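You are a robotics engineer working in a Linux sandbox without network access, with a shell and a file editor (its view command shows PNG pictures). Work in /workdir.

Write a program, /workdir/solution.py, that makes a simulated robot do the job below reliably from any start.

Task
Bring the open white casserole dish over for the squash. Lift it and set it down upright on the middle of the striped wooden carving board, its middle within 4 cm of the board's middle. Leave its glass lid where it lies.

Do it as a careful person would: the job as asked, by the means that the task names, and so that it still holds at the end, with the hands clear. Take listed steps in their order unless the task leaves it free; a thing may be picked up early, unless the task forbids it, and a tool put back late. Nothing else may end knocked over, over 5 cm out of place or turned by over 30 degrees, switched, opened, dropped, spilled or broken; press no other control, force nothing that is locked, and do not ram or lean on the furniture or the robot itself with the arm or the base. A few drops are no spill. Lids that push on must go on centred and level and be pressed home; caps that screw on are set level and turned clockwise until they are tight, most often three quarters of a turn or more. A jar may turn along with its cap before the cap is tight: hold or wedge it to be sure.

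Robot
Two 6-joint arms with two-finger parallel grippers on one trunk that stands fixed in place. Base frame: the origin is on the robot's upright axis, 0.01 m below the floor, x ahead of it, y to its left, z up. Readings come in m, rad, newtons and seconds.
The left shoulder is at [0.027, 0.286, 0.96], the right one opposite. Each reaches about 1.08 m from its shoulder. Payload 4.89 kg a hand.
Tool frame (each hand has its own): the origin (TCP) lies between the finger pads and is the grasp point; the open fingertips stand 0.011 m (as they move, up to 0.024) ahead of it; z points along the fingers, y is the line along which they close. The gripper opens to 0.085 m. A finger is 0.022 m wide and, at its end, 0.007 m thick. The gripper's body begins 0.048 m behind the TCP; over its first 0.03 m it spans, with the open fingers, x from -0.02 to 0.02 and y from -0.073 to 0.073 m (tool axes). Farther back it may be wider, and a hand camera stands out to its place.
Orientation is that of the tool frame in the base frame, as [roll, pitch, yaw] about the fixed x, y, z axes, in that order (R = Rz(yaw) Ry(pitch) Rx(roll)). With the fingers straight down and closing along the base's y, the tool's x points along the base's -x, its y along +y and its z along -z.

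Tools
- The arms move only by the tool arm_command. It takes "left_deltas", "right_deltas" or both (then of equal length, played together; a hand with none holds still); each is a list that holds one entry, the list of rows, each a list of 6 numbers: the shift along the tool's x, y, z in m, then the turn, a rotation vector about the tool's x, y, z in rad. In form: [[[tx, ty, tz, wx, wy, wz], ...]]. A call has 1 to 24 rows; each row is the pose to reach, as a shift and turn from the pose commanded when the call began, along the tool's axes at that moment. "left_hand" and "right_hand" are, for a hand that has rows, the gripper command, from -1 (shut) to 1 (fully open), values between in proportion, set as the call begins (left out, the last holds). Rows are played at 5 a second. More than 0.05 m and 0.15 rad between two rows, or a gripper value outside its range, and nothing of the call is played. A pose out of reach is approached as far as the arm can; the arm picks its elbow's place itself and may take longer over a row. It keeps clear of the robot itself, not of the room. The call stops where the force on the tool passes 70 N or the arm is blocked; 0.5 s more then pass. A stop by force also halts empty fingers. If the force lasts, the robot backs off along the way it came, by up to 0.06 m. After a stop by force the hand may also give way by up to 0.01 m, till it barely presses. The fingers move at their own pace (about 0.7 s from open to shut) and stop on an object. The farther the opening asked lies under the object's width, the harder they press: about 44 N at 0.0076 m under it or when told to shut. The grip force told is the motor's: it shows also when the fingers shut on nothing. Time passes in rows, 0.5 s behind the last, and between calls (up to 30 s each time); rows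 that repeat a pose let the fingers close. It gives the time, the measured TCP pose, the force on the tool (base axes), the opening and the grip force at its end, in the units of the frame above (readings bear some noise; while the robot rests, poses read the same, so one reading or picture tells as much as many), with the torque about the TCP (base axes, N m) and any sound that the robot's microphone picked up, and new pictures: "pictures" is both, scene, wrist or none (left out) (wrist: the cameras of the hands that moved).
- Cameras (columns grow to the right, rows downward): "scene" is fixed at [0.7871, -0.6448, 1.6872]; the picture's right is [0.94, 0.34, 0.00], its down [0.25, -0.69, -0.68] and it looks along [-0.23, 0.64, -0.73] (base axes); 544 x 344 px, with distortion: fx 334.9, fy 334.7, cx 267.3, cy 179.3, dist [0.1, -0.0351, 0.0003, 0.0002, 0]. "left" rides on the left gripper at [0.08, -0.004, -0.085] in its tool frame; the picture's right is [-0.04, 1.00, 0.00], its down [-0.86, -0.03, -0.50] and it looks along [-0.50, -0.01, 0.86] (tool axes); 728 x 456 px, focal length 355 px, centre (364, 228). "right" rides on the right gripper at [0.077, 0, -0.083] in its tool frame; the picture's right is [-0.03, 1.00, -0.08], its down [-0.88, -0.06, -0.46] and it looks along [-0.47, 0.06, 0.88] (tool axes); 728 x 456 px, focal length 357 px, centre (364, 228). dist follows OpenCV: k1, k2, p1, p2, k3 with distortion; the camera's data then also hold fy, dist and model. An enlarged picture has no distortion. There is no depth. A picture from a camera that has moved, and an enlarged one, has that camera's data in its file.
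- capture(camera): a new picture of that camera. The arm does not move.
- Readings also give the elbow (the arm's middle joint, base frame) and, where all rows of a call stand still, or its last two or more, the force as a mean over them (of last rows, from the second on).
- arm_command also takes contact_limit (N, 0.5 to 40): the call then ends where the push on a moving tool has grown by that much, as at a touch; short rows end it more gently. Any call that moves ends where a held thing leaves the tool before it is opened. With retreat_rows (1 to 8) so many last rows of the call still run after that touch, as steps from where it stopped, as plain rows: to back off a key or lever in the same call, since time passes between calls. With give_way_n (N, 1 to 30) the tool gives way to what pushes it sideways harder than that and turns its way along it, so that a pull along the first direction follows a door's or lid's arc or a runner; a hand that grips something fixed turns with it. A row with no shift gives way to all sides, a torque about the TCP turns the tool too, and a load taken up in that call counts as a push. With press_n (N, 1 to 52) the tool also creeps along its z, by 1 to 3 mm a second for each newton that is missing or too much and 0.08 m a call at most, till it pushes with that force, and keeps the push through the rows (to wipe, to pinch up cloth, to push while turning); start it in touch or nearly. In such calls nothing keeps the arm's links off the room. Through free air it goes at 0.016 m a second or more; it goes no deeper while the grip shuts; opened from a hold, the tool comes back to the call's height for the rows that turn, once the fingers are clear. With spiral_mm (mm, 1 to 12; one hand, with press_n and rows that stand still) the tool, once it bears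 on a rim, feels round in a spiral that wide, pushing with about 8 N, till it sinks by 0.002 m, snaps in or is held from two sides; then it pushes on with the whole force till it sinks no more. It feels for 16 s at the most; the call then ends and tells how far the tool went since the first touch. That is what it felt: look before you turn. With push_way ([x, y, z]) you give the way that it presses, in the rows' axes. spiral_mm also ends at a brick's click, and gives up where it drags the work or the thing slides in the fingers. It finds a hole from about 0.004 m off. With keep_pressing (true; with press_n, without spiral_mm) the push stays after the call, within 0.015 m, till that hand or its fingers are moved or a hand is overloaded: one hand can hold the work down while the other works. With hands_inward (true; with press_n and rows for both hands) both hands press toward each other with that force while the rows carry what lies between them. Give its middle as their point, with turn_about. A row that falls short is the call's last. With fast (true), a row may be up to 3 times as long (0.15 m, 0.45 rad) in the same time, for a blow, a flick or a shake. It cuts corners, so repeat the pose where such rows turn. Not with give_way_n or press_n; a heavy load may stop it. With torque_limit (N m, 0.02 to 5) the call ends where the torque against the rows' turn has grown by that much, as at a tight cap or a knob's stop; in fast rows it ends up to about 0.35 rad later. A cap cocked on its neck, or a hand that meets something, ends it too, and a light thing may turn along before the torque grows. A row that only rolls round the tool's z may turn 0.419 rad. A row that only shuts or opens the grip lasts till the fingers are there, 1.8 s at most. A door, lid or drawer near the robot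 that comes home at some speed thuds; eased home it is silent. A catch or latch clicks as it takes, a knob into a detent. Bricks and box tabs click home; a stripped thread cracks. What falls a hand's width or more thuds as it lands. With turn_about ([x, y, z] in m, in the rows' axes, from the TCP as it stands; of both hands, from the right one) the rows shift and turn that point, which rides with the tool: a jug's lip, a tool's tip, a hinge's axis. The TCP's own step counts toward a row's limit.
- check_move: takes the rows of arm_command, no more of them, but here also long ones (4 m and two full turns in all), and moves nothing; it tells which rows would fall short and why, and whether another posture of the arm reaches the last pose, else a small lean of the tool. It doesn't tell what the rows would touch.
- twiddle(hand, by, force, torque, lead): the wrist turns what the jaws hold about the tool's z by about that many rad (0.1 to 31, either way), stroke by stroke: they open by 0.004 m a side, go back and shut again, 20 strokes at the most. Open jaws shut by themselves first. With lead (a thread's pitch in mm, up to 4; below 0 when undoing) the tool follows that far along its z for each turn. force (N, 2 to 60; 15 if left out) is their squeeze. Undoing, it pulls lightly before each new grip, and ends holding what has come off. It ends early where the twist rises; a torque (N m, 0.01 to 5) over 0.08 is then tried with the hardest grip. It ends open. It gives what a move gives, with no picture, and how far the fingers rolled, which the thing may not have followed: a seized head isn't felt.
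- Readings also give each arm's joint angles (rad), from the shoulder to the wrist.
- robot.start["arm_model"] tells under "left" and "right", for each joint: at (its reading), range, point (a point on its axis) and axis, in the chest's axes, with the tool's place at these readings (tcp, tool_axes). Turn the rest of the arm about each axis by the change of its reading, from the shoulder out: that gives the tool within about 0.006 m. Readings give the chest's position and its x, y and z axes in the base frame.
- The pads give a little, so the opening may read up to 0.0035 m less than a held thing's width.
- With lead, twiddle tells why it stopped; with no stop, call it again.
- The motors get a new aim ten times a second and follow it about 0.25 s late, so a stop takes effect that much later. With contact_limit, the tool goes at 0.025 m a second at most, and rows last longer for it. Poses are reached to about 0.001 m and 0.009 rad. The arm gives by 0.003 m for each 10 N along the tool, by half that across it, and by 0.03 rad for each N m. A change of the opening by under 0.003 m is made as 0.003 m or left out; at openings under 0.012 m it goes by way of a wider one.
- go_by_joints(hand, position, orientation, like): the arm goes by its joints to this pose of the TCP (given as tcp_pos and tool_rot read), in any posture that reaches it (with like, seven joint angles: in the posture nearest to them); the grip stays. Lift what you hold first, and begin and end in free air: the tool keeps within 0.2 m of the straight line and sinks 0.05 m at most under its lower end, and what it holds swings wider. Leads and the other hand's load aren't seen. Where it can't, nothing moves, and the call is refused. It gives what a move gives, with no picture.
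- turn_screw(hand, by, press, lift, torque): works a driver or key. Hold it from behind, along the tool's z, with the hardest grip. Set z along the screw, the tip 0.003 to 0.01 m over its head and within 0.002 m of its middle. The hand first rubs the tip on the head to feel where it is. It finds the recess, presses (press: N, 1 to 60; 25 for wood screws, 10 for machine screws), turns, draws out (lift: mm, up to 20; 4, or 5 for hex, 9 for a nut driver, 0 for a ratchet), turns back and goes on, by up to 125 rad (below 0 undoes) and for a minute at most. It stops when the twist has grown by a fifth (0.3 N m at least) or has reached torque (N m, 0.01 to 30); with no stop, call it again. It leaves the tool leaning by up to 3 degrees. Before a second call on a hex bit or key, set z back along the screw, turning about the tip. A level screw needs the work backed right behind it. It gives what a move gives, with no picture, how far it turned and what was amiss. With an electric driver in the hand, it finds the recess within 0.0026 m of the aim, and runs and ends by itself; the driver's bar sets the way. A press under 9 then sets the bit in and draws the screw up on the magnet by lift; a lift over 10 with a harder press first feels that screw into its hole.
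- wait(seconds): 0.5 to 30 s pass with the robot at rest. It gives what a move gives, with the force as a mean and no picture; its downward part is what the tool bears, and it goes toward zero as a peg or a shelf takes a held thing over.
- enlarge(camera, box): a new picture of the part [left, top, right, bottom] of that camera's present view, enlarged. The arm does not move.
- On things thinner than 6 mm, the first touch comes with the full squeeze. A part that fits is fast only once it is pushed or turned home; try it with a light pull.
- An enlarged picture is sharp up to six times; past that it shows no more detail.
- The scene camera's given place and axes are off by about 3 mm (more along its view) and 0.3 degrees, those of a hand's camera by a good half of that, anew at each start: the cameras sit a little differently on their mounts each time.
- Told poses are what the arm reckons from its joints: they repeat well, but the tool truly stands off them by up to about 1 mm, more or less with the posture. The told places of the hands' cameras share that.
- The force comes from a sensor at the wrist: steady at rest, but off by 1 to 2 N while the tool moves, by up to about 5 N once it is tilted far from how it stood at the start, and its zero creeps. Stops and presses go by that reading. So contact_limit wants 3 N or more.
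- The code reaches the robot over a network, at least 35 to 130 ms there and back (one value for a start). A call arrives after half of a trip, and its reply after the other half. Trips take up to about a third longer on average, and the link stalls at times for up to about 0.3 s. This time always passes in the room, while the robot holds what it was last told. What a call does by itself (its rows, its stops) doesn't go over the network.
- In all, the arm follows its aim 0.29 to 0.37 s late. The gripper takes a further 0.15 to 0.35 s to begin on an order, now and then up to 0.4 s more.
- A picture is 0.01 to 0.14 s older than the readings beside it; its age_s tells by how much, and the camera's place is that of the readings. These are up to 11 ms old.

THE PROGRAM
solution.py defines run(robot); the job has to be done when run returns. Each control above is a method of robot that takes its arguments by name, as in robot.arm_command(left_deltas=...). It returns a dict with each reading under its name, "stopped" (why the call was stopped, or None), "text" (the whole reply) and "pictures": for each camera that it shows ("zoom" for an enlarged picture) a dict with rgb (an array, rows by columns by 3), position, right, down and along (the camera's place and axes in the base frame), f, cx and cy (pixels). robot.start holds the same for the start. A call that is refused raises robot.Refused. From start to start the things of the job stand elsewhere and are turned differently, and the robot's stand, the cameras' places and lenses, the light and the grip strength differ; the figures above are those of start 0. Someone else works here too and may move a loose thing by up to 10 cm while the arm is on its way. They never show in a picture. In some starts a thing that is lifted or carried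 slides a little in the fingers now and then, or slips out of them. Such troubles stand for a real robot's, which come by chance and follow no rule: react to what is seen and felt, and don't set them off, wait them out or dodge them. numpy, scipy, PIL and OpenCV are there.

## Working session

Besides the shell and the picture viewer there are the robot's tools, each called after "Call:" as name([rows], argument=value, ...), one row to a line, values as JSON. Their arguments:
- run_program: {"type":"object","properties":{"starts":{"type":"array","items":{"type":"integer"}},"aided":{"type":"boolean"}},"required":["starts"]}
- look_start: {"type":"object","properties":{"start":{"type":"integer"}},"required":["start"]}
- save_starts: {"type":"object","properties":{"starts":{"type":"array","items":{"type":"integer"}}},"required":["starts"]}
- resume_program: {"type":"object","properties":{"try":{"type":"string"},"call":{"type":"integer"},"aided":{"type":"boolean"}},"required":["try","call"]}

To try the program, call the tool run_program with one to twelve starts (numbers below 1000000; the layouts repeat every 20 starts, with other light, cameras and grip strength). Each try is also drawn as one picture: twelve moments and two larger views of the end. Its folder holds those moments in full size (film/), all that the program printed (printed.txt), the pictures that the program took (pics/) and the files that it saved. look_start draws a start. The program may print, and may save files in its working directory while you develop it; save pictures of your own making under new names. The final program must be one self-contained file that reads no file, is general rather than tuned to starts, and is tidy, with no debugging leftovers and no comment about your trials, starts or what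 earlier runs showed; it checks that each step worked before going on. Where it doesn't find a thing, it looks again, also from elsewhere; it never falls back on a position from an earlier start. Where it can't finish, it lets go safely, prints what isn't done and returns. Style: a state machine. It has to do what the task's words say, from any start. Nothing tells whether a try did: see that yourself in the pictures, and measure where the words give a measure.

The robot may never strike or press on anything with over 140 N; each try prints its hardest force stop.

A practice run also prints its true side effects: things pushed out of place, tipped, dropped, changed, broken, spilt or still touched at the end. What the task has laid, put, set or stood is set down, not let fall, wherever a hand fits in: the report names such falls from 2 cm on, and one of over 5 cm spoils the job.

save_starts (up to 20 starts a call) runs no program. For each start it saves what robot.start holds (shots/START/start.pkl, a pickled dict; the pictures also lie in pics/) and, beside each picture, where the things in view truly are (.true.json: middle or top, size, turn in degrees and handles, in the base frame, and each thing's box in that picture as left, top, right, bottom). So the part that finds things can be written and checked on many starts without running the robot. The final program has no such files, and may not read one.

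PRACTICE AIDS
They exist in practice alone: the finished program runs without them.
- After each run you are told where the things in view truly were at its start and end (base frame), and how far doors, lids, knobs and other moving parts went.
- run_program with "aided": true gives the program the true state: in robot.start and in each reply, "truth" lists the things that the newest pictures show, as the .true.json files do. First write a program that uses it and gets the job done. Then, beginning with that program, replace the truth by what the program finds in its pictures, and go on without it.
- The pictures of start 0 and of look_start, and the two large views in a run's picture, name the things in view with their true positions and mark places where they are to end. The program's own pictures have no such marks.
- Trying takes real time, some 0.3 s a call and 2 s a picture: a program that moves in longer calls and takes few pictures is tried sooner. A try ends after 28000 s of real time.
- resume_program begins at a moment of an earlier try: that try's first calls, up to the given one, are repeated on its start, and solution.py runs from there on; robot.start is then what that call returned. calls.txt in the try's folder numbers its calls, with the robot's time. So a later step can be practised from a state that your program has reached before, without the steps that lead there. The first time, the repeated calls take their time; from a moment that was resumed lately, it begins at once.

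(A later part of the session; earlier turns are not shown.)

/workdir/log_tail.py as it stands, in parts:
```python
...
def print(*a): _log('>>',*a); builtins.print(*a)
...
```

Call:
run_program(starts=[1200,2341,3462,4583,5604,6725,7846,8967,10088,11109,12230,13351], aided=false)

```text
start 1200: the program ran to its end; ended at 50 s after 24 calls; force stops 0; side effects: none; picture: runs/009_start1200/film.png
truly, at the start (base frame, m): casserole dish middle [0.667, -0.23, 0.965], turned 175.0 degrees; carving board top [0.676, 0.222, 0.964], turned 93.0 degrees; carving board middle [0.677, 0.212, 0.944], turned 93.0 degrees; pepper jar cap middle [0.915, 0.309, 1.112], turned -2.0 degrees
truly, at the end (base frame, m): casserole dish middle [0.677, 0.212, 1.005], turned 175.0 degrees; carving board top [0.676, 0.222, 0.964], turned 93.0 degrees
truly, parts that move: salt jar clasp turns from 0 (shut) to 100 (open) degrees: 0 at the start, 0 to 0 on the way, 0 at the end; salt jar lid turns from 0 (shut) to 125 (open) degrees: -0 at the start, -0 to -0 on the way, -0 at the end
Done: the dish stands upright, 0.1 cm from the middle of the board.

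start 2341: the program ran to its end; ended at 49 s after 22 calls; force stops 0; side effects: none; picture: runs/009_start2341/film.png
truly, at the start (base frame, m): casserole dish middle [0.682, -0.187, 0.948], turned 177.0 degrees; carving board top [0.62, 0.288, 0.949], turned 100.0 degrees; carving board middle [0.622, 0.278, 0.929], turned 100.0 degrees; pepper jar cap middle [0.887, 0.427, 1.097], turned 11.0 degrees; salt jar lid middle [0.893, 0.3, 0.989], turned to -0.0 degrees (shut 0.0, open 125.0); pepper jar middle [0.887, 0.427, 1.008], turned 11.0 degrees; salt jar clasp middle [0.907, 0.26, 0.995], turned to 0.0 degrees (shut 0.0, open 100.0); salt jar middle [0.893, 0.301, 0.946], turned 20.0 degrees; pan cupboard first drawer middle [0.609, 0.406, 0.751], slid to 0.0 (shut 0.0, open 0.38); oil bottle cap middle [0.998, 0.453, 1.146], turned 65.0 degrees; squash half middle [0.486, 0.683, 0.948], turned 127.0 degrees; squash half middle [0.652, 0.705, 0.943], turned 82.0 degrees
truly, at the end (base frame, m): casserole dish middle [0.616, 0.279, 0.988], turned 177.0 degrees; carving board top [0.62, 0.288, 0.949], turned 100.0 degrees
truly, parts that move: salt jar lid turns from 0 (shut) to 125 (open) degrees: -0 at the start, -0 to -0 on the way, -0 at the end; salt jar clasp turns from 0 (shut) to 100 (open) degrees: 0 at the start, 0 to 0 on the way, 0 at the end; pan cupboard first drawer slides from 0 (shut) to 380 (open) mm: 0 at the start, 0 to 0 on the way, 0 at the end
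Done: the dish stands upright, 0.6 cm from the middle of the board.

start 3462: the program ran to its end; ended at 47 s after 22 calls; force stops 0; side effects: none; picture: runs/009_start3462/film.png
truly, at the start (base frame, m): casserole dish middle [0.582, -0.225, 0.955], turned -24.0 degrees; carving board top [0.687, 0.209, 0.955], turned 89.0 degrees; carving board middle [0.687, 0.199, 0.935], turned 89.0 degrees; pan cupboard first drawer middle [0.699, 0.327, 0.756], slid to 0.0 (shut 0.0, open 0.38)
truly, at the end (base frame, m): casserole dish middle [0.688, 0.2, 0.995], turned -24.0 degrees; carving board top [0.687, 0.209, 0.955], turned 89.0 degrees
truly, parts that move: pan cupboard first drawer slides from 0 (shut) to 380 (open) mm: 0 at the start, 0 to 0 on the way, 0 at the end; salt jar clasp turns from 0 (shut) to 100 (open) degrees: 0 at the start, 0 to 0 on the way, 0 at the end; salt jar lid turns from 0 (shut) to 125 (open) degrees: -0 at the start, -0 to -0 on the way, -0 at the end
Done: the dish stands upright, 0.1 cm from the middle of the board.

start 4583: the program ran to its end; ended at 49 s after 22 calls; force stops 0; side effects: none; picture: runs/009_start4583/film.png
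truly, at the start (base frame, m): casserole dish middle [0.575, -0.139, 0.965], turned -6.0 degrees; carving board top [0.574, 0.301, 0.963], turned 98.0 degrees; carving board middle [0.575, 0.291, 0.943], turned 98.0 degrees; salt jar clasp middle [0.81, 0.259, 1.009], turned to 0.0 degrees (shut 0.0, open 100.0); salt jar lid middle [0.827, 0.299, 1.004], turned to -0.0 degrees (shut 0.0, open 125.0); pepper jar cap middle [0.881, 0.451, 1.112], turned 59.0 degrees; salt jar middle [0.827, 0.299, 0.96], turned -22.0 degrees; pepper jar middle [0.881, 0.451, 1.022], turned 59.0 degrees; oil bottle cap middle [0.959, 0.368, 1.16], turned 73.0 degrees
truly, at the end (base frame, m): casserole dish middle [0.576, 0.29, 1.005], turned -6.0 degrees; carving board top [0.574, 0.301, 0.963], turned 98.0 degrees; carving board middle [0.575, 0.291, 0.943], turned 98.0 degrees
truly, parts that move: salt jar clasp turns from 0 (shut) to 100 (open) degrees: 0 at the start, 0 to 0 on the way, 0 at the end; salt jar lid turns from 0 (shut) to 125 (open) degrees: -0 at the start, -0 to -0 on the way, -0 at the end
Done: the dish stands upright, 0.4 cm from the middle of the board.

start 5604: the program ran to its end; ended at 45 s after 19 calls; force stops 0; side effects: none; picture: runs/009_start5604/film.png
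truly, at the start (base frame, m): casserole dish middle [0.565, -0.238, 0.961], turned 6.0 degrees; carving board top [0.668, 0.198, 0.961], turned 92.0 degrees; carving board middle [0.669, 0.188, 0.941], turned 92.0 degrees
truly, at the end (base frame, m): casserole dish middle [0.666, 0.186, 1.001], turned 7.0 degrees; carving board top [0.668, 0.198, 0.961], turned 92.0 degrees
truly, parts that move: salt jar lid turns from 0 (shut) to 125 (open) degrees: -0 at the start, -0 to -0 on the way, -0 at the end; salt jar clasp turns from 0 (shut) to 100 (open) degrees: 0 at the start, 0 to 0 on the way, 0 at the end
Done: the dish stands upright, 0.2 cm from the middle of the board.

start 6725: the program ran to its end; ended at 76 s after 50 calls; force stops 0; side effects: none; picture: runs/009_start6725/film.png
truly, at the start (base frame, m): casserole dish middle [0.667, -0.124, 0.951], turned 151.0 degrees; carving board top [0.619, 0.346, 0.948], turned 101.0 degrees; carving board middle [0.621, 0.337, 0.928], turned 101.0 degrees
truly, at the end (base frame, m): casserole dish middle [0.62, 0.334, 0.991], turned 150.0 degrees; carving board top [0.619, 0.346, 0.948], turned 101.0 degrees
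truly, parts that move: salt jar clasp turns from 0 (shut) to 100 (open) degrees: 0 at the start, 0 to 0 on the way, 0 at the end; salt jar lid turns from 0 (shut) to 125 (open) degrees: -0 at the start, -0 to -0 on the way, -0 at the end
Done: the dish stands upright, 0.4 cm from the middle of the board.

start 7846: the program ran to its end; ended at 69 s after 38 calls; force stops 0; side effects: none; picture: runs/009_start7846/film.png
truly, at the start (base frame, m): casserole dish middle [0.564, -0.186, 0.953], turned -173.0 degrees; carving board top [0.605, 0.309, 0.95], turned 99.0 degrees; carving board middle [0.607, 0.3, 0.93], turned 99.0 degrees; pepper jar cap middle [0.845, 0.493, 1.099], turned -6.0 degrees; pepper jar middle [0.845, 0.493, 1.009], turned -6.0 degrees; salt jar lid middle [0.888, 0.349, 0.991], turned to -0.0 degrees (shut 0.0, open 125.0); salt jar middle [0.887, 0.349, 0.947], turned 60.0 degrees; salt jar clasp middle [0.925, 0.327, 0.996], turned to 0.0 degrees (shut 0.0, open 100.0); squash half middle [0.493, 0.715, 0.95], turned 127.0 degrees; squash half middle [0.665, 0.738, 0.945], turned 49.0 degrees; olive oil bottle middle [0.986, 0.44, 1.032], turned 82.0 degrees
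truly, at the end (base frame, m): casserole dish middle [0.606, 0.299, 0.993], turned -173.0 degrees; carving board top [0.605, 0.309, 0.95], turned 99.0 degrees; carving board middle [0.607, 0.3, 0.93], turned 99.0 degrees
truly, parts that move: salt jar lid turns from 0 (shut) to 125 (open) degrees: -0 at the start, -0 to -0 on the way, -0 at the end; salt jar clasp turns from 0 (shut) to 100 (open) degrees: 0 at the start, 0 to 0 on the way, 0 at the end
The dish isn't where it was.
Done: the dish stands upright, 0.3 cm from the middle of the board.

start 8967: the program ran to its end; ended at 62 s after 26 calls; force stops 0; side effects: none; picture: runs/009_start8967/film.png
truly, at the start (base frame, m): casserole dish middle [0.562, -0.201, 0.955], turned 25.0 degrees; carving board top [0.616, 0.281, 0.957], turned 94.0 degrees; carving board middle [0.617, 0.271, 0.937], turned 94.0 degrees; salt jar clasp middle [0.875, 0.238, 1.003], turned to 0.0 degrees (shut 0.0, open 100.0); salt jar lid middle [0.867, 0.28, 0.998], turned to -0.0 degrees (shut 0.0, open 125.0); salt jar middle [0.867, 0.28, 0.954], turned 11.0 degrees
truly, at the end (base frame, m): casserole dish middle [0.616, 0.272, 0.995], turned 25.0 degrees; carving board top [0.616, 0.281, 0.957], turned 94.0 degrees; carving board middle [0.617, 0.271, 0.937], turned 94.0 degrees
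truly, parts that move: salt jar clasp turns from 0 (shut) to 100 (open) degrees: 0 at the start, 0 to 0 on the way, 0 at the end; salt jar lid turns from 0 (shut) to 125 (open) degrees: -0 at the start, -0 to -0 on the way, -0 at the end
The rim isn't between the fingers as planned.
Done: the dish stands upright, 0.1 cm from the middle of the board.

start 10088: the program ran to its end; ended at 63 s after 24 calls; force stops 0; side effects: none; picture: runs/009_start10088/film.png
truly, at the start (base frame, m): casserole dish middle [0.669, -0.257, 0.962], turned -8.0 degrees; carving board top [0.581, 0.224, 0.962], turned 98.0 degrees; carving board middle [0.582, 0.214, 0.942], turned 98.0 degrees; pepper jar cap middle [0.821, 0.406, 1.111], turned -18.0 degrees; pepper jar middle [0.821, 0.406, 1.021], turned -18.0 degrees; salt jar clasp middle [0.876, 0.248, 1.008], turned to 0.0 degrees (shut 0.0, open 100.0); salt jar lid middle [0.889, 0.289, 1.003], turned to -0.0 degrees (shut 0.0, open 125.0)
truly, at the end (base frame, m): casserole dish middle [0.583, 0.213, 1.002], turned -9.0 degrees; carving board top [0.581, 0.224, 0.962], turned 98.0 degrees; pepper jar cap middle [0.821, 0.406, 1.111], turned -18.0 degrees; carving board middle [0.582, 0.214, 0.942], turned 98.0 degrees
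truly, parts that move: salt jar clasp turns from 0 (shut) to 100 (open) degrees: 0 at the start, 0 to 0 on the way, 0 at the end; salt jar lid turns from 0 (shut) to 125 (open) degrees: -0 at the start, -0 to -0 on the way, -0 at the end
The rim isn't between the fingers as planned.
Done: the dish stands upright, 0.1 cm from the middle of the board.

start 11109: the program ran to its end; ended at 49 s after 22 calls; force stops 0; side effects: none; picture: runs/009_start11109/film.png
truly, at the start (base frame, m): casserole dish middle [0.788, -0.174, 0.955], turned 14.0 degrees; carving board top [0.652, 0.293, 0.954], turned 101.0 degrees; carving board middle [0.654, 0.284, 0.934], turned 101.0 degrees; pepper jar cap middle [0.88, 0.511, 1.102], turned 4.0 degrees; pepper jar middle [0.88, 0.511, 1.013], turned 4.0 degrees; salt jar lid middle [0.918, 0.322, 0.995], turned to -0.0 degrees (shut 0.0, open 125.0); salt jar clasp middle [0.94, 0.286, 1.0], turned to 0.0 degrees (shut 0.0, open 100.0); salt jar middle [0.918, 0.322, 0.951], turned 32.0 degrees; squash half middle [0.524, 0.669, 0.956], turned 62.0 degrees; pan cupboard first drawer middle [0.639, 0.411, 0.756], slid to 0.0 (shut 0.0, open 0.38); squash half middle [0.691, 0.722, 0.948], turned 146.0 degrees
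truly, at the end (base frame, m): casserole dish middle [0.654, 0.284, 0.995], turned 14.0 degrees; carving board top [0.652, 0.293, 0.954], turned 101.0 degrees
truly, parts that move: salt jar lid turns from 0 (shut) to 125 (open) degrees: -0 at the start, -0 to -0 on the way, -0 at the end; salt jar clasp turns from 0 (shut) to 100 (open) degrees: 0 at the start, 0 to 0 on the way, 0 at the end; pan cupboard first drawer slides from 0 (shut) to 380 (open) mm: 0 at the start, 0 to 0 on the way, 0 at the end
Done: the dish stands upright, 0.1 cm from the middle of the board.

start 12230: the program ran to its end; ended at 50 s after 24 calls; force stops 0; side effects: none; picture: runs/009_start12230/film.png
truly, at the start (base frame, m): casserole dish middle [0.659, -0.228, 0.951], turned -16.0 degrees; carving board top [0.693, 0.249, 0.95], turned 91.0 degrees; carving board middle [0.694, 0.239, 0.93], turned 91.0 degrees; pan cupboard second drawer middle [0.677, -0.077, 0.752], slid to 0.0 (shut 0.0, open 0.38)
truly, at the end (base frame, m): casserole dish middle [0.693, 0.239, 0.991], turned -16.0 degrees; carving board top [0.693, 0.249, 0.95], turned 91.0 degrees
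truly, parts that move: pan cupboard second drawer slides from 0 (shut) to 380 (open) mm: 0 at the start, 0 to 0 on the way, 0 at the end; salt jar lid turns from 0 (shut) to 125 (open) degrees: -0 at the start, -0 to -0 on the way, -0 at the end
Done: the dish stands upright, 0.1 cm from the middle of the board.

start 13351: the program ran to its end; ended at 47 s after 22 calls; force stops 0; side effects: none; picture: runs/009_start13351/film.png
truly, at the start (base frame, m): casserole dish middle [0.625, -0.221, 0.952], turned -10.0 degrees; carving board top [0.675, 0.24, 0.95], turned 97.0 degrees; carving board middle [0.676, 0.23, 0.93], turned 97.0 degrees
truly, at the end (base frame, m): casserole dish middle [0.677, 0.229, 0.992], turned -10.0 degrees; carving board top [0.675, 0.24, 0.95], turned 97.0 degrees
truly, parts that move: salt jar clasp turns from 0 (shut) to 100 (open) degrees: 0 at the start, 0 to 0 on the way, 0 at the end; salt jar lid turns from 0 (shut) to 125 (open) degrees: -0 at the start, -0 to -0 on the way, -0 at the end
Done: the dish stands upright, 0.1 cm from the middle of the board.
```

```bash
cd /workdir && ls runs/009_start6725 runs/009_start6725/pics; sed -n 11,22p runs/009_start6725/calls.txt | cut -c1-420
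```

```text
runs/009_start6725:
calls.txt
film
film.png
pics
printed.txt
solution.py

runs/009_start6725/pics:
000_left.json
000_left.png
000_right.json
000_right.png
000_scene.json
000_scene.png
001_left.json
001_left.png
001_right.json
001_right.png
001_scene.json
001_scene.png
002_left.json
002_left.png
002_right.json
002_right.png
002_scene.json
002_scene.png
003_left.json
003_left.png
003_right.json
003_right.png
003_scene.json
003_scene.png
060_left.json
060_left.png
060_right.json
060_right.png
060_scene.json
060_scene.png
11 30.8 s arm_command
12 31.9 s wait
13 33.0 s wait
14 35.2 s arm_command
15 36.2 s wait
16 37.1 s arm_command
17 38.2 s wait
18 39.1 s arm_command
19 40.2 s wait
20 41.1 s arm_command
21 42.1 s wait
22 43.0 s arm_command
```

View /workdir/runs/009_start6725/film.png

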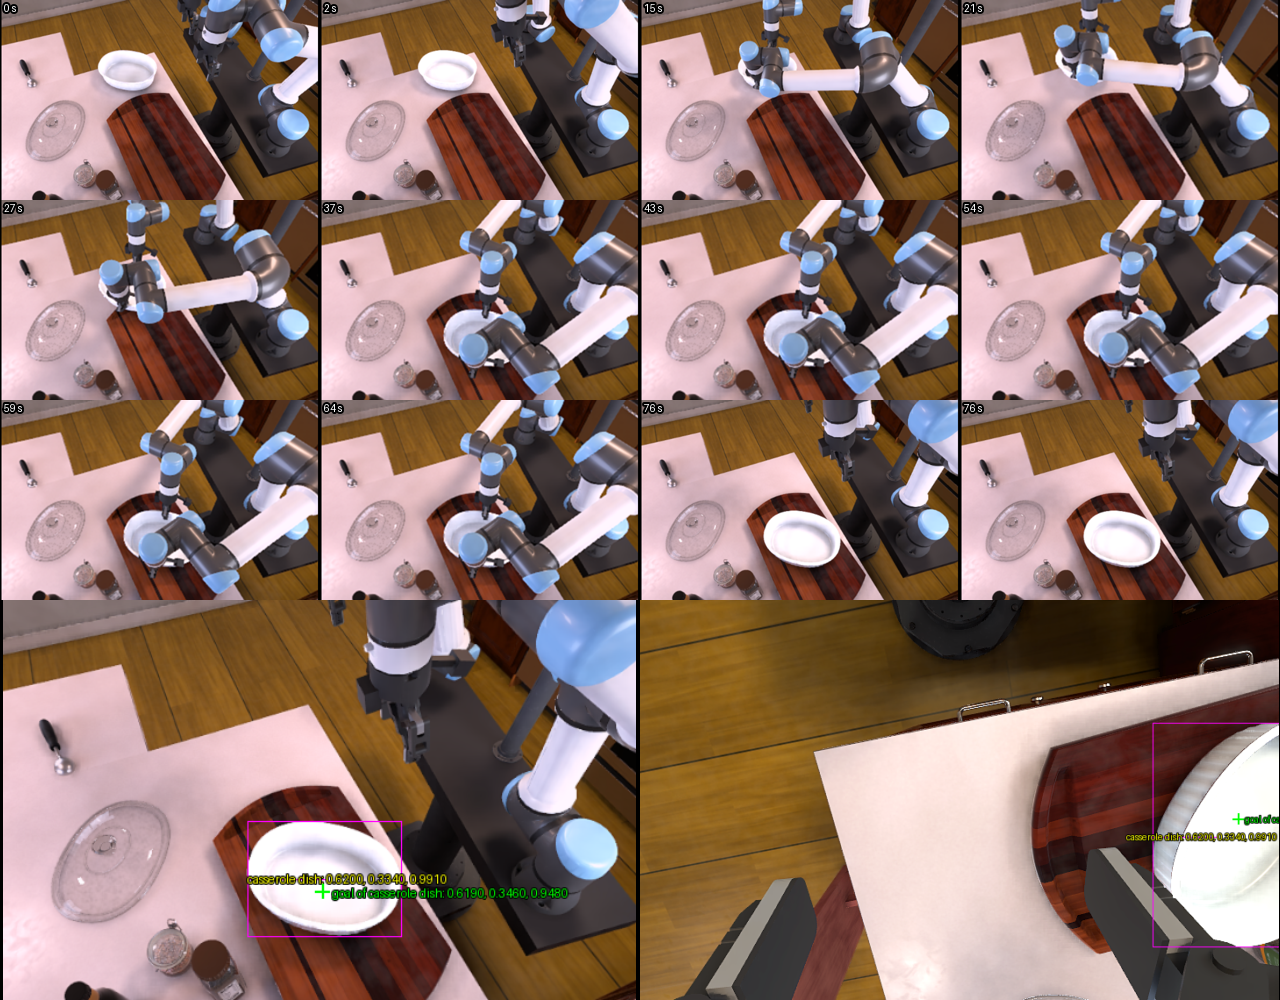

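Call:
run_program(starts=[24472,35593,46614,57735,68856,79977,81098,92119,314149,271812,577205,999997], aided=false)

```text
start 24472: the program ran to its end; ended at 47 s after 21 calls; force stops 0; side effects: none; picture: runs/010_start24472/film.png
truly, at the start (base frame, m): casserole dish middle [0.562, -0.286, 0.953], turned 171.0 degrees; carving board top [0.675, 0.186, 0.951], turned 89.0 degrees; carving board middle [0.675, 0.176, 0.931], turned 89.0 degrees; pepper jar cap middle [0.94, 0.325, 1.099], turned 57.0 degrees
truly, at the end (base frame, m): casserole dish middle [0.68, 0.174, 0.993], turned 171.0 degrees; carving board top [0.675, 0.186, 0.951], turned 89.0 degrees
truly, parts that move: salt jar lid turns from 0 (shut) to 125 (open) degrees: -0 at the start, -0 to -0 on the way, -0 at the end; salt jar clasp turns from 0 (shut) to 100 (open) degrees: 0 at the start, 0 to 0 on the way, 0 at the end
Done: the dish stands upright, 0.5 cm from the middle of the board.

start 35593: the program ran to its end; ended at 57 s after 24 calls; force stops 0; side effects: none; picture: runs/010_start35593/film.png
truly, at the start (base frame, m): casserole dish middle [0.702, -0.195, 0.948], turned -173.0 degrees; carving board top [0.591, 0.273, 0.948], turned 97.0 degrees; carving board middle [0.592, 0.263, 0.928], turned 97.0 degrees; pepper jar cap middle [0.823, 0.432, 1.096], turned -28.0 degrees; pepper jar middle [0.823, 0.432, 1.006], turned -28.0 degrees; salt jar lid middle [0.924, 0.351, 0.988], turned to -0.0 degrees (shut 0.0, open 125.0); squash half middle [0.487, 0.657, 0.946], turned 111.0 degrees
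truly, at the end (base frame, m): casserole dish middle [0.593, 0.263, 0.988], turned -173.0 degrees; carving board top [0.591, 0.273, 0.948], turned 97.0 degrees; pepper jar cap middle [0.823, 0.432, 1.096], turned -28.0 degrees; carving board middle [0.592, 0.263, 0.928], turned 97.0 degrees
truly, parts that move: salt jar lid turns from 0 (shut) to 125 (open) degrees: -0 at the start, -0 to -0 on the way, -0 at the end; salt jar clasp turns from 0 (shut) to 100 (open) degrees: 0 at the start, 0 to 0 on the way, 0 at the end
The dish isn't where it was.
Done: the dish stands upright, 0.4 cm from the middle of the board.

start 46614: the program ran to its end; ended at 47 s after 22 calls; force stops 0; side effects: none; picture: runs/010_start46614/film.png
truly, at the start (base frame, m): casserole dish middle [0.641, -0.214, 0.955], turned -166.0 degrees; carving board top [0.585, 0.259, 0.957], turned 100.0 degrees; carving board middle [0.587, 0.249, 0.937], turned 100.0 degrees
truly, at the end (base frame, m): casserole dish middle [0.584, 0.251, 0.995], turned -166.0 degrees; carving board top [0.585, 0.259, 0.957], turned 100.0 degrees; carving board middle [0.587, 0.249, 0.937], turned 100.0 degrees
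truly, parts that move: salt jar lid turns from 0 (shut) to 125 (open) degrees: -0 at the start, -0 to -0 on the way, -0 at the end
Done: the dish stands upright, 0.3 cm from the middle of the board.

start 57735: the program ran to its end; ended at 46 s after 22 calls; force stops 0; side effects: none; picture: runs/010_start57735/film.png
truly, at the start (base frame, m): casserole dish middle [0.648, -0.186, 0.948], turned 13.0 degrees; carving board top [0.636, 0.297, 0.949], turned 96.0 degrees; carving board middle [0.637, 0.287, 0.929], turned 96.0 degrees
truly, at the end (base frame, m): casserole dish middle [0.642, 0.29, 0.988], turned 12.0 degrees; carving board top [0.636, 0.297, 0.949], turned 96.0 degrees
truly, parts that move: salt jar lid turns from 0 (shut) to 125 (open) degrees: -0 at the start, -0 to -0 on the way, -0 at the end; salt jar clasp turns from 0 (shut) to 100 (open) degrees: 0 at the start, 0 to 0 on the way, 0 at the end
Done: the dish stands upright, 0.7 cm from the middle of the board.

start 68856: the program ran to its end; ended at 47 s after 22 calls; force stops 0; side effects: none; picture: runs/010_start68856/film.png
truly, at the start (base frame, m): casserole dish middle [0.683, -0.248, 0.951], turned 168.0 degrees; carving board top [0.63, 0.215, 0.952], turned 97.0 degrees; carving board middle [0.631, 0.205, 0.932], turned 97.0 degrees; pepper jar cap middle [0.889, 0.412, 1.101], turned 57.0 degrees
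truly, at the end (base frame, m): casserole dish middle [0.632, 0.206, 0.991], turned 168.0 degrees; carving board top [0.63, 0.215, 0.952], turned 97.0 degrees
truly, parts that move: salt jar clasp turns from 0 (shut) to 100 (open) degrees: 0 at the start, 0 to 0 on the way, 0 at the end; salt jar lid turns from 0 (shut) to 125 (open) degrees: -0 at the start, -0 to -0 on the way, -0 at the end
Done: the dish stands upright, 0.2 cm from the middle of the board.

start 79977: the program ran to its end; ended at 50 s after 24 calls; force stops 0; side effects: none; picture: runs/010_start79977/film.png
truly, at the start (base frame, m): casserole dish middle [0.642, -0.276, 0.96], turned 151.0 degrees; carving board top [0.695, 0.218, 0.957], turned 90.0 degrees; carving board middle [0.695, 0.208, 0.937], turned 90.0 degrees; salt jar clasp middle [0.934, 0.244, 1.003], turned to 0.0 degrees (shut 0.0, open 100.0)
truly, at the end (base frame, m): casserole dish middle [0.695, 0.21, 1.0], turned 150.0 degrees; carving board top [0.695, 0.218, 0.957], turned 90.0 degrees
truly, parts that move: salt jar clasp turns from 0 (shut) to 100 (open) degrees: 0 at the start, 0 to 0 on the way, 0 at the end; salt jar lid turns from 0 (shut) to 125 (open) degrees: -0 at the start, -0 to -0 on the way, -0 at the end
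Done: the dish stands upright, 0.3 cm from the middle of the board.

start 81098: the program ran to its end; ended at 56 s after 30 calls; force stops 0; side effects: none; picture: runs/010_start81098/film.png
truly, at the start (base frame, m): casserole dish middle [0.652, -0.279, 0.947], turned 1.0 degrees; carving board top [0.664, 0.197, 0.948], turned 92.0 degrees; carving board middle [0.664, 0.187, 0.928], turned 92.0 degrees
truly, at the end (base frame, m): casserole dish middle [0.666, 0.186, 0.987], turned 0.0 degrees; carving board top [0.664, 0.197, 0.948], turned 92.0 degrees
truly, parts that move: salt jar lid turns from 0 (shut) to 125 (open) degrees: -0 at the start, -0 to -0 on the way, -0 at the end; salt jar clasp turns from 0 (shut) to 100 (open) degrees: 0 at the start, 0 to 0 on the way, 0 at the end
Done: the dish stands upright, 0.2 cm from the middle of the board.

start 92119: the program ran to its end; ended at 46 s after 22 calls; force stops 0; side effects: none; picture: runs/010_start92119/film.png
truly, at the start (base frame, m): casserole dish middle [0.655, -0.24, 0.95], turned -174.0 degrees; carving board top [0.657, 0.241, 0.953], turned 97.0 degrees; carving board middle [0.658, 0.231, 0.933], turned 97.0 degrees
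truly, at the end (base frame, m): casserole dish middle [0.659, 0.23, 0.99], turned -174.0 degrees; carving board top [0.657, 0.241, 0.953], turned 97.0 degrees
truly, parts that move: salt jar clasp turns from 0 (shut) to 100 (open) degrees: 0 at the start, 0 to 0 on the way, 0 at the end; salt jar lid turns from 0 (shut) to 125 (open) degrees: -0 at the start, -0 to -0 on the way, -0 at the end
Done: the dish stands upright, 0.2 cm from the middle of the board.

start 314149: the program ran to its end; ended at 52 s after 26 calls; force stops 0; side effects: none; picture: runs/010_start314149/film.png
truly, at the start (base frame, m): casserole dish middle [0.788, -0.174, 0.955], turned 14.0 degrees; carving board top [0.652, 0.293, 0.954], turned 101.0 degrees; carving board middle [0.654, 0.284, 0.934], turned 101.0 degrees
truly, at the end (base frame, m): casserole dish middle [0.655, 0.28, 0.995], turned 15.0 degrees; carving board top [0.652, 0.293, 0.954], turned 101.0 degrees
truly, parts that move: salt jar clasp turns from 0 (shut) to 100 (open) degrees: 0 at the start, 0 to 0 on the way, 0 at the end; salt jar lid turns from 0 (shut) to 125 (open) degrees: -0 at the start, -0 to -0 on the way, -0 at the end
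Done: the dish stands upright, 0.8 cm from the middle of the board.

start 271812: the program ran to its end; ended at 48 s after 22 calls; force stops 0; side effects: none; picture: runs/010_start271812/film.png
truly, at the start (base frame, m): casserole dish middle [0.562, -0.286, 0.953], turned 171.0 degrees; carving board top [0.675, 0.186, 0.951], turned 89.0 degrees; carving board middle [0.675, 0.176, 0.931], turned 89.0 degrees
truly, at the end (base frame, m): casserole dish middle [0.674, 0.178, 0.993], turned 170.0 degrees; carving board top [0.675, 0.186, 0.951], turned 89.0 degrees
truly, parts that move: salt jar lid turns from 0 (shut) to 125 (open) degrees: -0 at the start, -0 to -0 on the way, -0 at the end; salt jar clasp turns from 0 (shut) to 100 (open) degrees: 0 at the start, 0 to 0 on the way, 0 at the end
Done: the dish stands upright, 0.2 cm from the middle of the board.

start 577205: the program ran to its end; ended at 47 s after 22 calls; force stops 0; side effects: none; picture: runs/010_start577205/film.png
truly, at the start (base frame, m): casserole dish middle [0.667, -0.124, 0.951], turned 151.0 degrees; carving board top [0.619, 0.346, 0.948], turned 101.0 degrees; carving board middle [0.621, 0.337, 0.928], turned 101.0 degrees; pepper jar cap middle [0.86, 0.463, 1.096], turned 21.0 degrees; pepper jar middle [0.86, 0.463, 1.006], turned 21.0 degrees; squash half middle [0.493, 0.74, 0.945], turned 156.0 degrees; squash half middle [0.656, 0.788, 0.941], turned 101.0 degrees; salt jar clasp middle [0.935, 0.341, 0.994], turned to 0.0 degrees (shut 0.0, open 100.0); salt jar lid middle [0.951, 0.38, 0.988], turned to -0.0 degrees (shut 0.0, open 125.0); salt jar middle [0.952, 0.381, 0.944], turned -23.0 degrees
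truly, at the end (base frame, m): casserole dish middle [0.621, 0.336, 0.991], turned 151.0 degrees; carving board top [0.619, 0.346, 0.948], turned 101.0 degrees
truly, parts that move: salt jar clasp turns from 0 (shut) to 100 (open) degrees: 0 at the start, 0 to 0 on the way, 0 at the end; salt jar lid turns from 0 (shut) to 125 (open) degrees: -0 at the start, -0 to -0 on the way, -0 at the end
Done: the dish stands upright, 0.3 cm from the middle of the board.

start 999997: the program ran to its end; ended at 45 s after 18 calls; force stops 0; side effects: none; picture: runs/010_start999997/film.png
truly, at the start (base frame, m): casserole dish middle [0.642, -0.276, 0.96], turned 151.0 degrees; carving board top [0.695, 0.218, 0.957], turned 90.0 degrees; carving board middle [0.695, 0.208, 0.937], turned 90.0 degrees; pan cupboard second drawer middle [0.67, -0.107, 0.759], slid to 0.0 (shut 0.0, open 0.38)
truly, at the end (base frame, m): casserole dish middle [0.694, 0.21, 1.0], turned 151.0 degrees; carving board top [0.695, 0.218, 0.957], turned 90.0 degrees
truly, parts that move: pan cupboard second drawer slides from 0 (shut) to 380 (open) mm: 0 at the start, 0 to 0 on the way, 0 at the end
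Done: the dish stands upright, 0.2 cm from the middle of the board.
```

```bash
cd /workdir && cat > t.py <<'E'
import cv2,glob,numpy as np
rows=[]
for run,k in (('009_start7846',3),('009_start8967',4),('009_start10088',4),('010_start35593',3)):
    f=sorted(glob.glob(f'runs/{run}/pics/*_scene.png')); print(run,[p[-13:-10] for p in f])
    a,b,c=(cv2.imread(p) for p in (f[1],f[-4],f[-1]))
    rows.append(np.hstack([cv2.resize(x,(408,258),interpolation=cv2.INTER_AREA) for x in (a,cv2.addWeighted(a,.5,b,.5,0),c)]))
cv2.imwrite('pics/a.png',np.vstack(rows))
E
python t.py; cmp solution.py runs/010_start999997/solution.py && cmp solution.py lib.py && echo same; tail -5 solution.py
```

```text
009_start7846 ['000', '001', '002', '003', '004', '005', '044']
009_start8967 ['000', '001', '002', '003', '005', '006', '007', '030']
009_start10088 ['000', '001', '002', '003', '005', '006', '007', '029']
010_start35593 ['000', '001', '002', '003', '004', '005', '029']
same
        return State.LOOK


def run(robot):
    Job(robot).run()
```

View /workdir/pics/a.png

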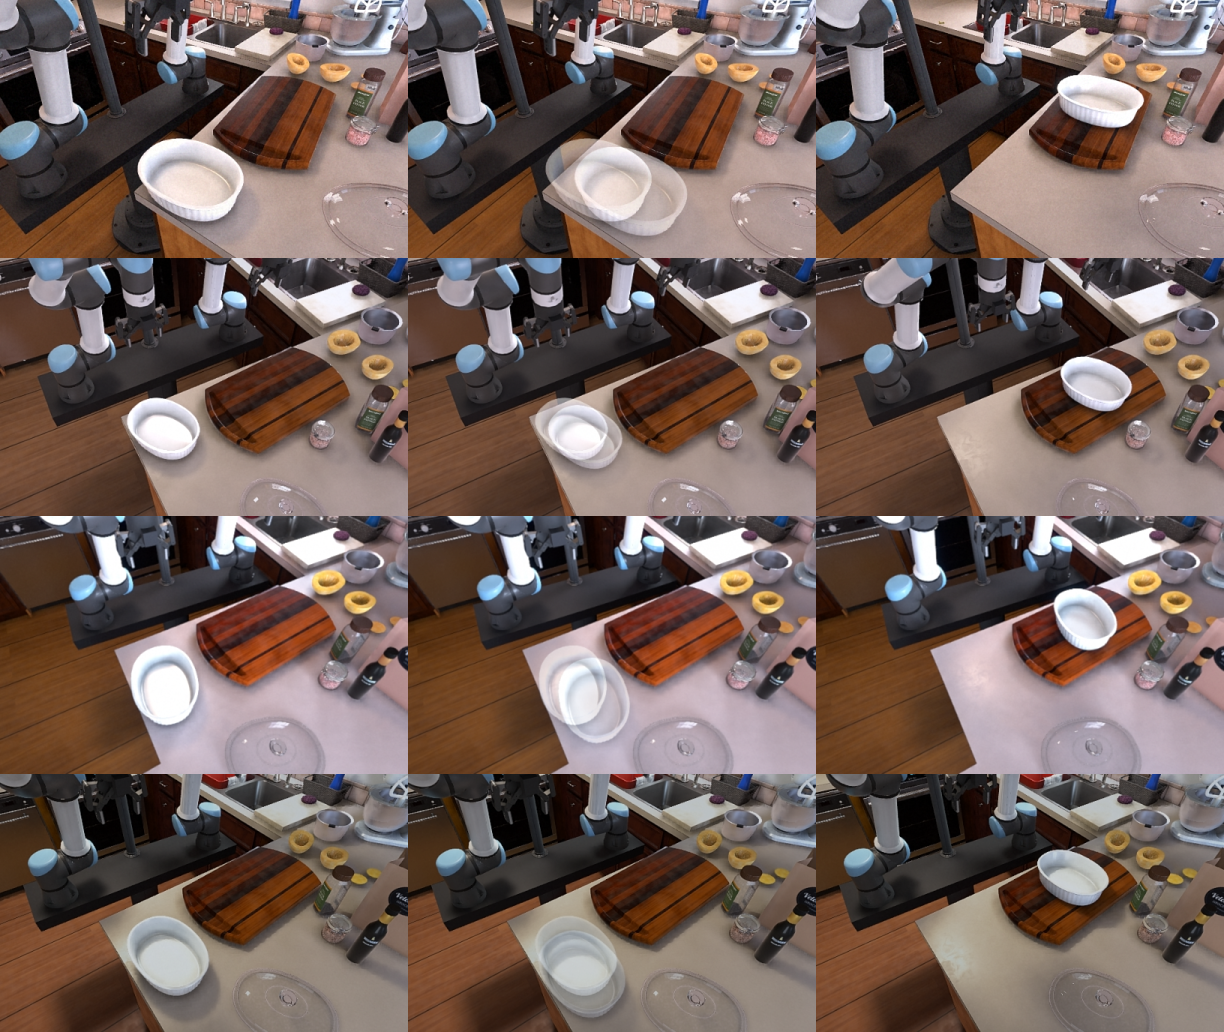

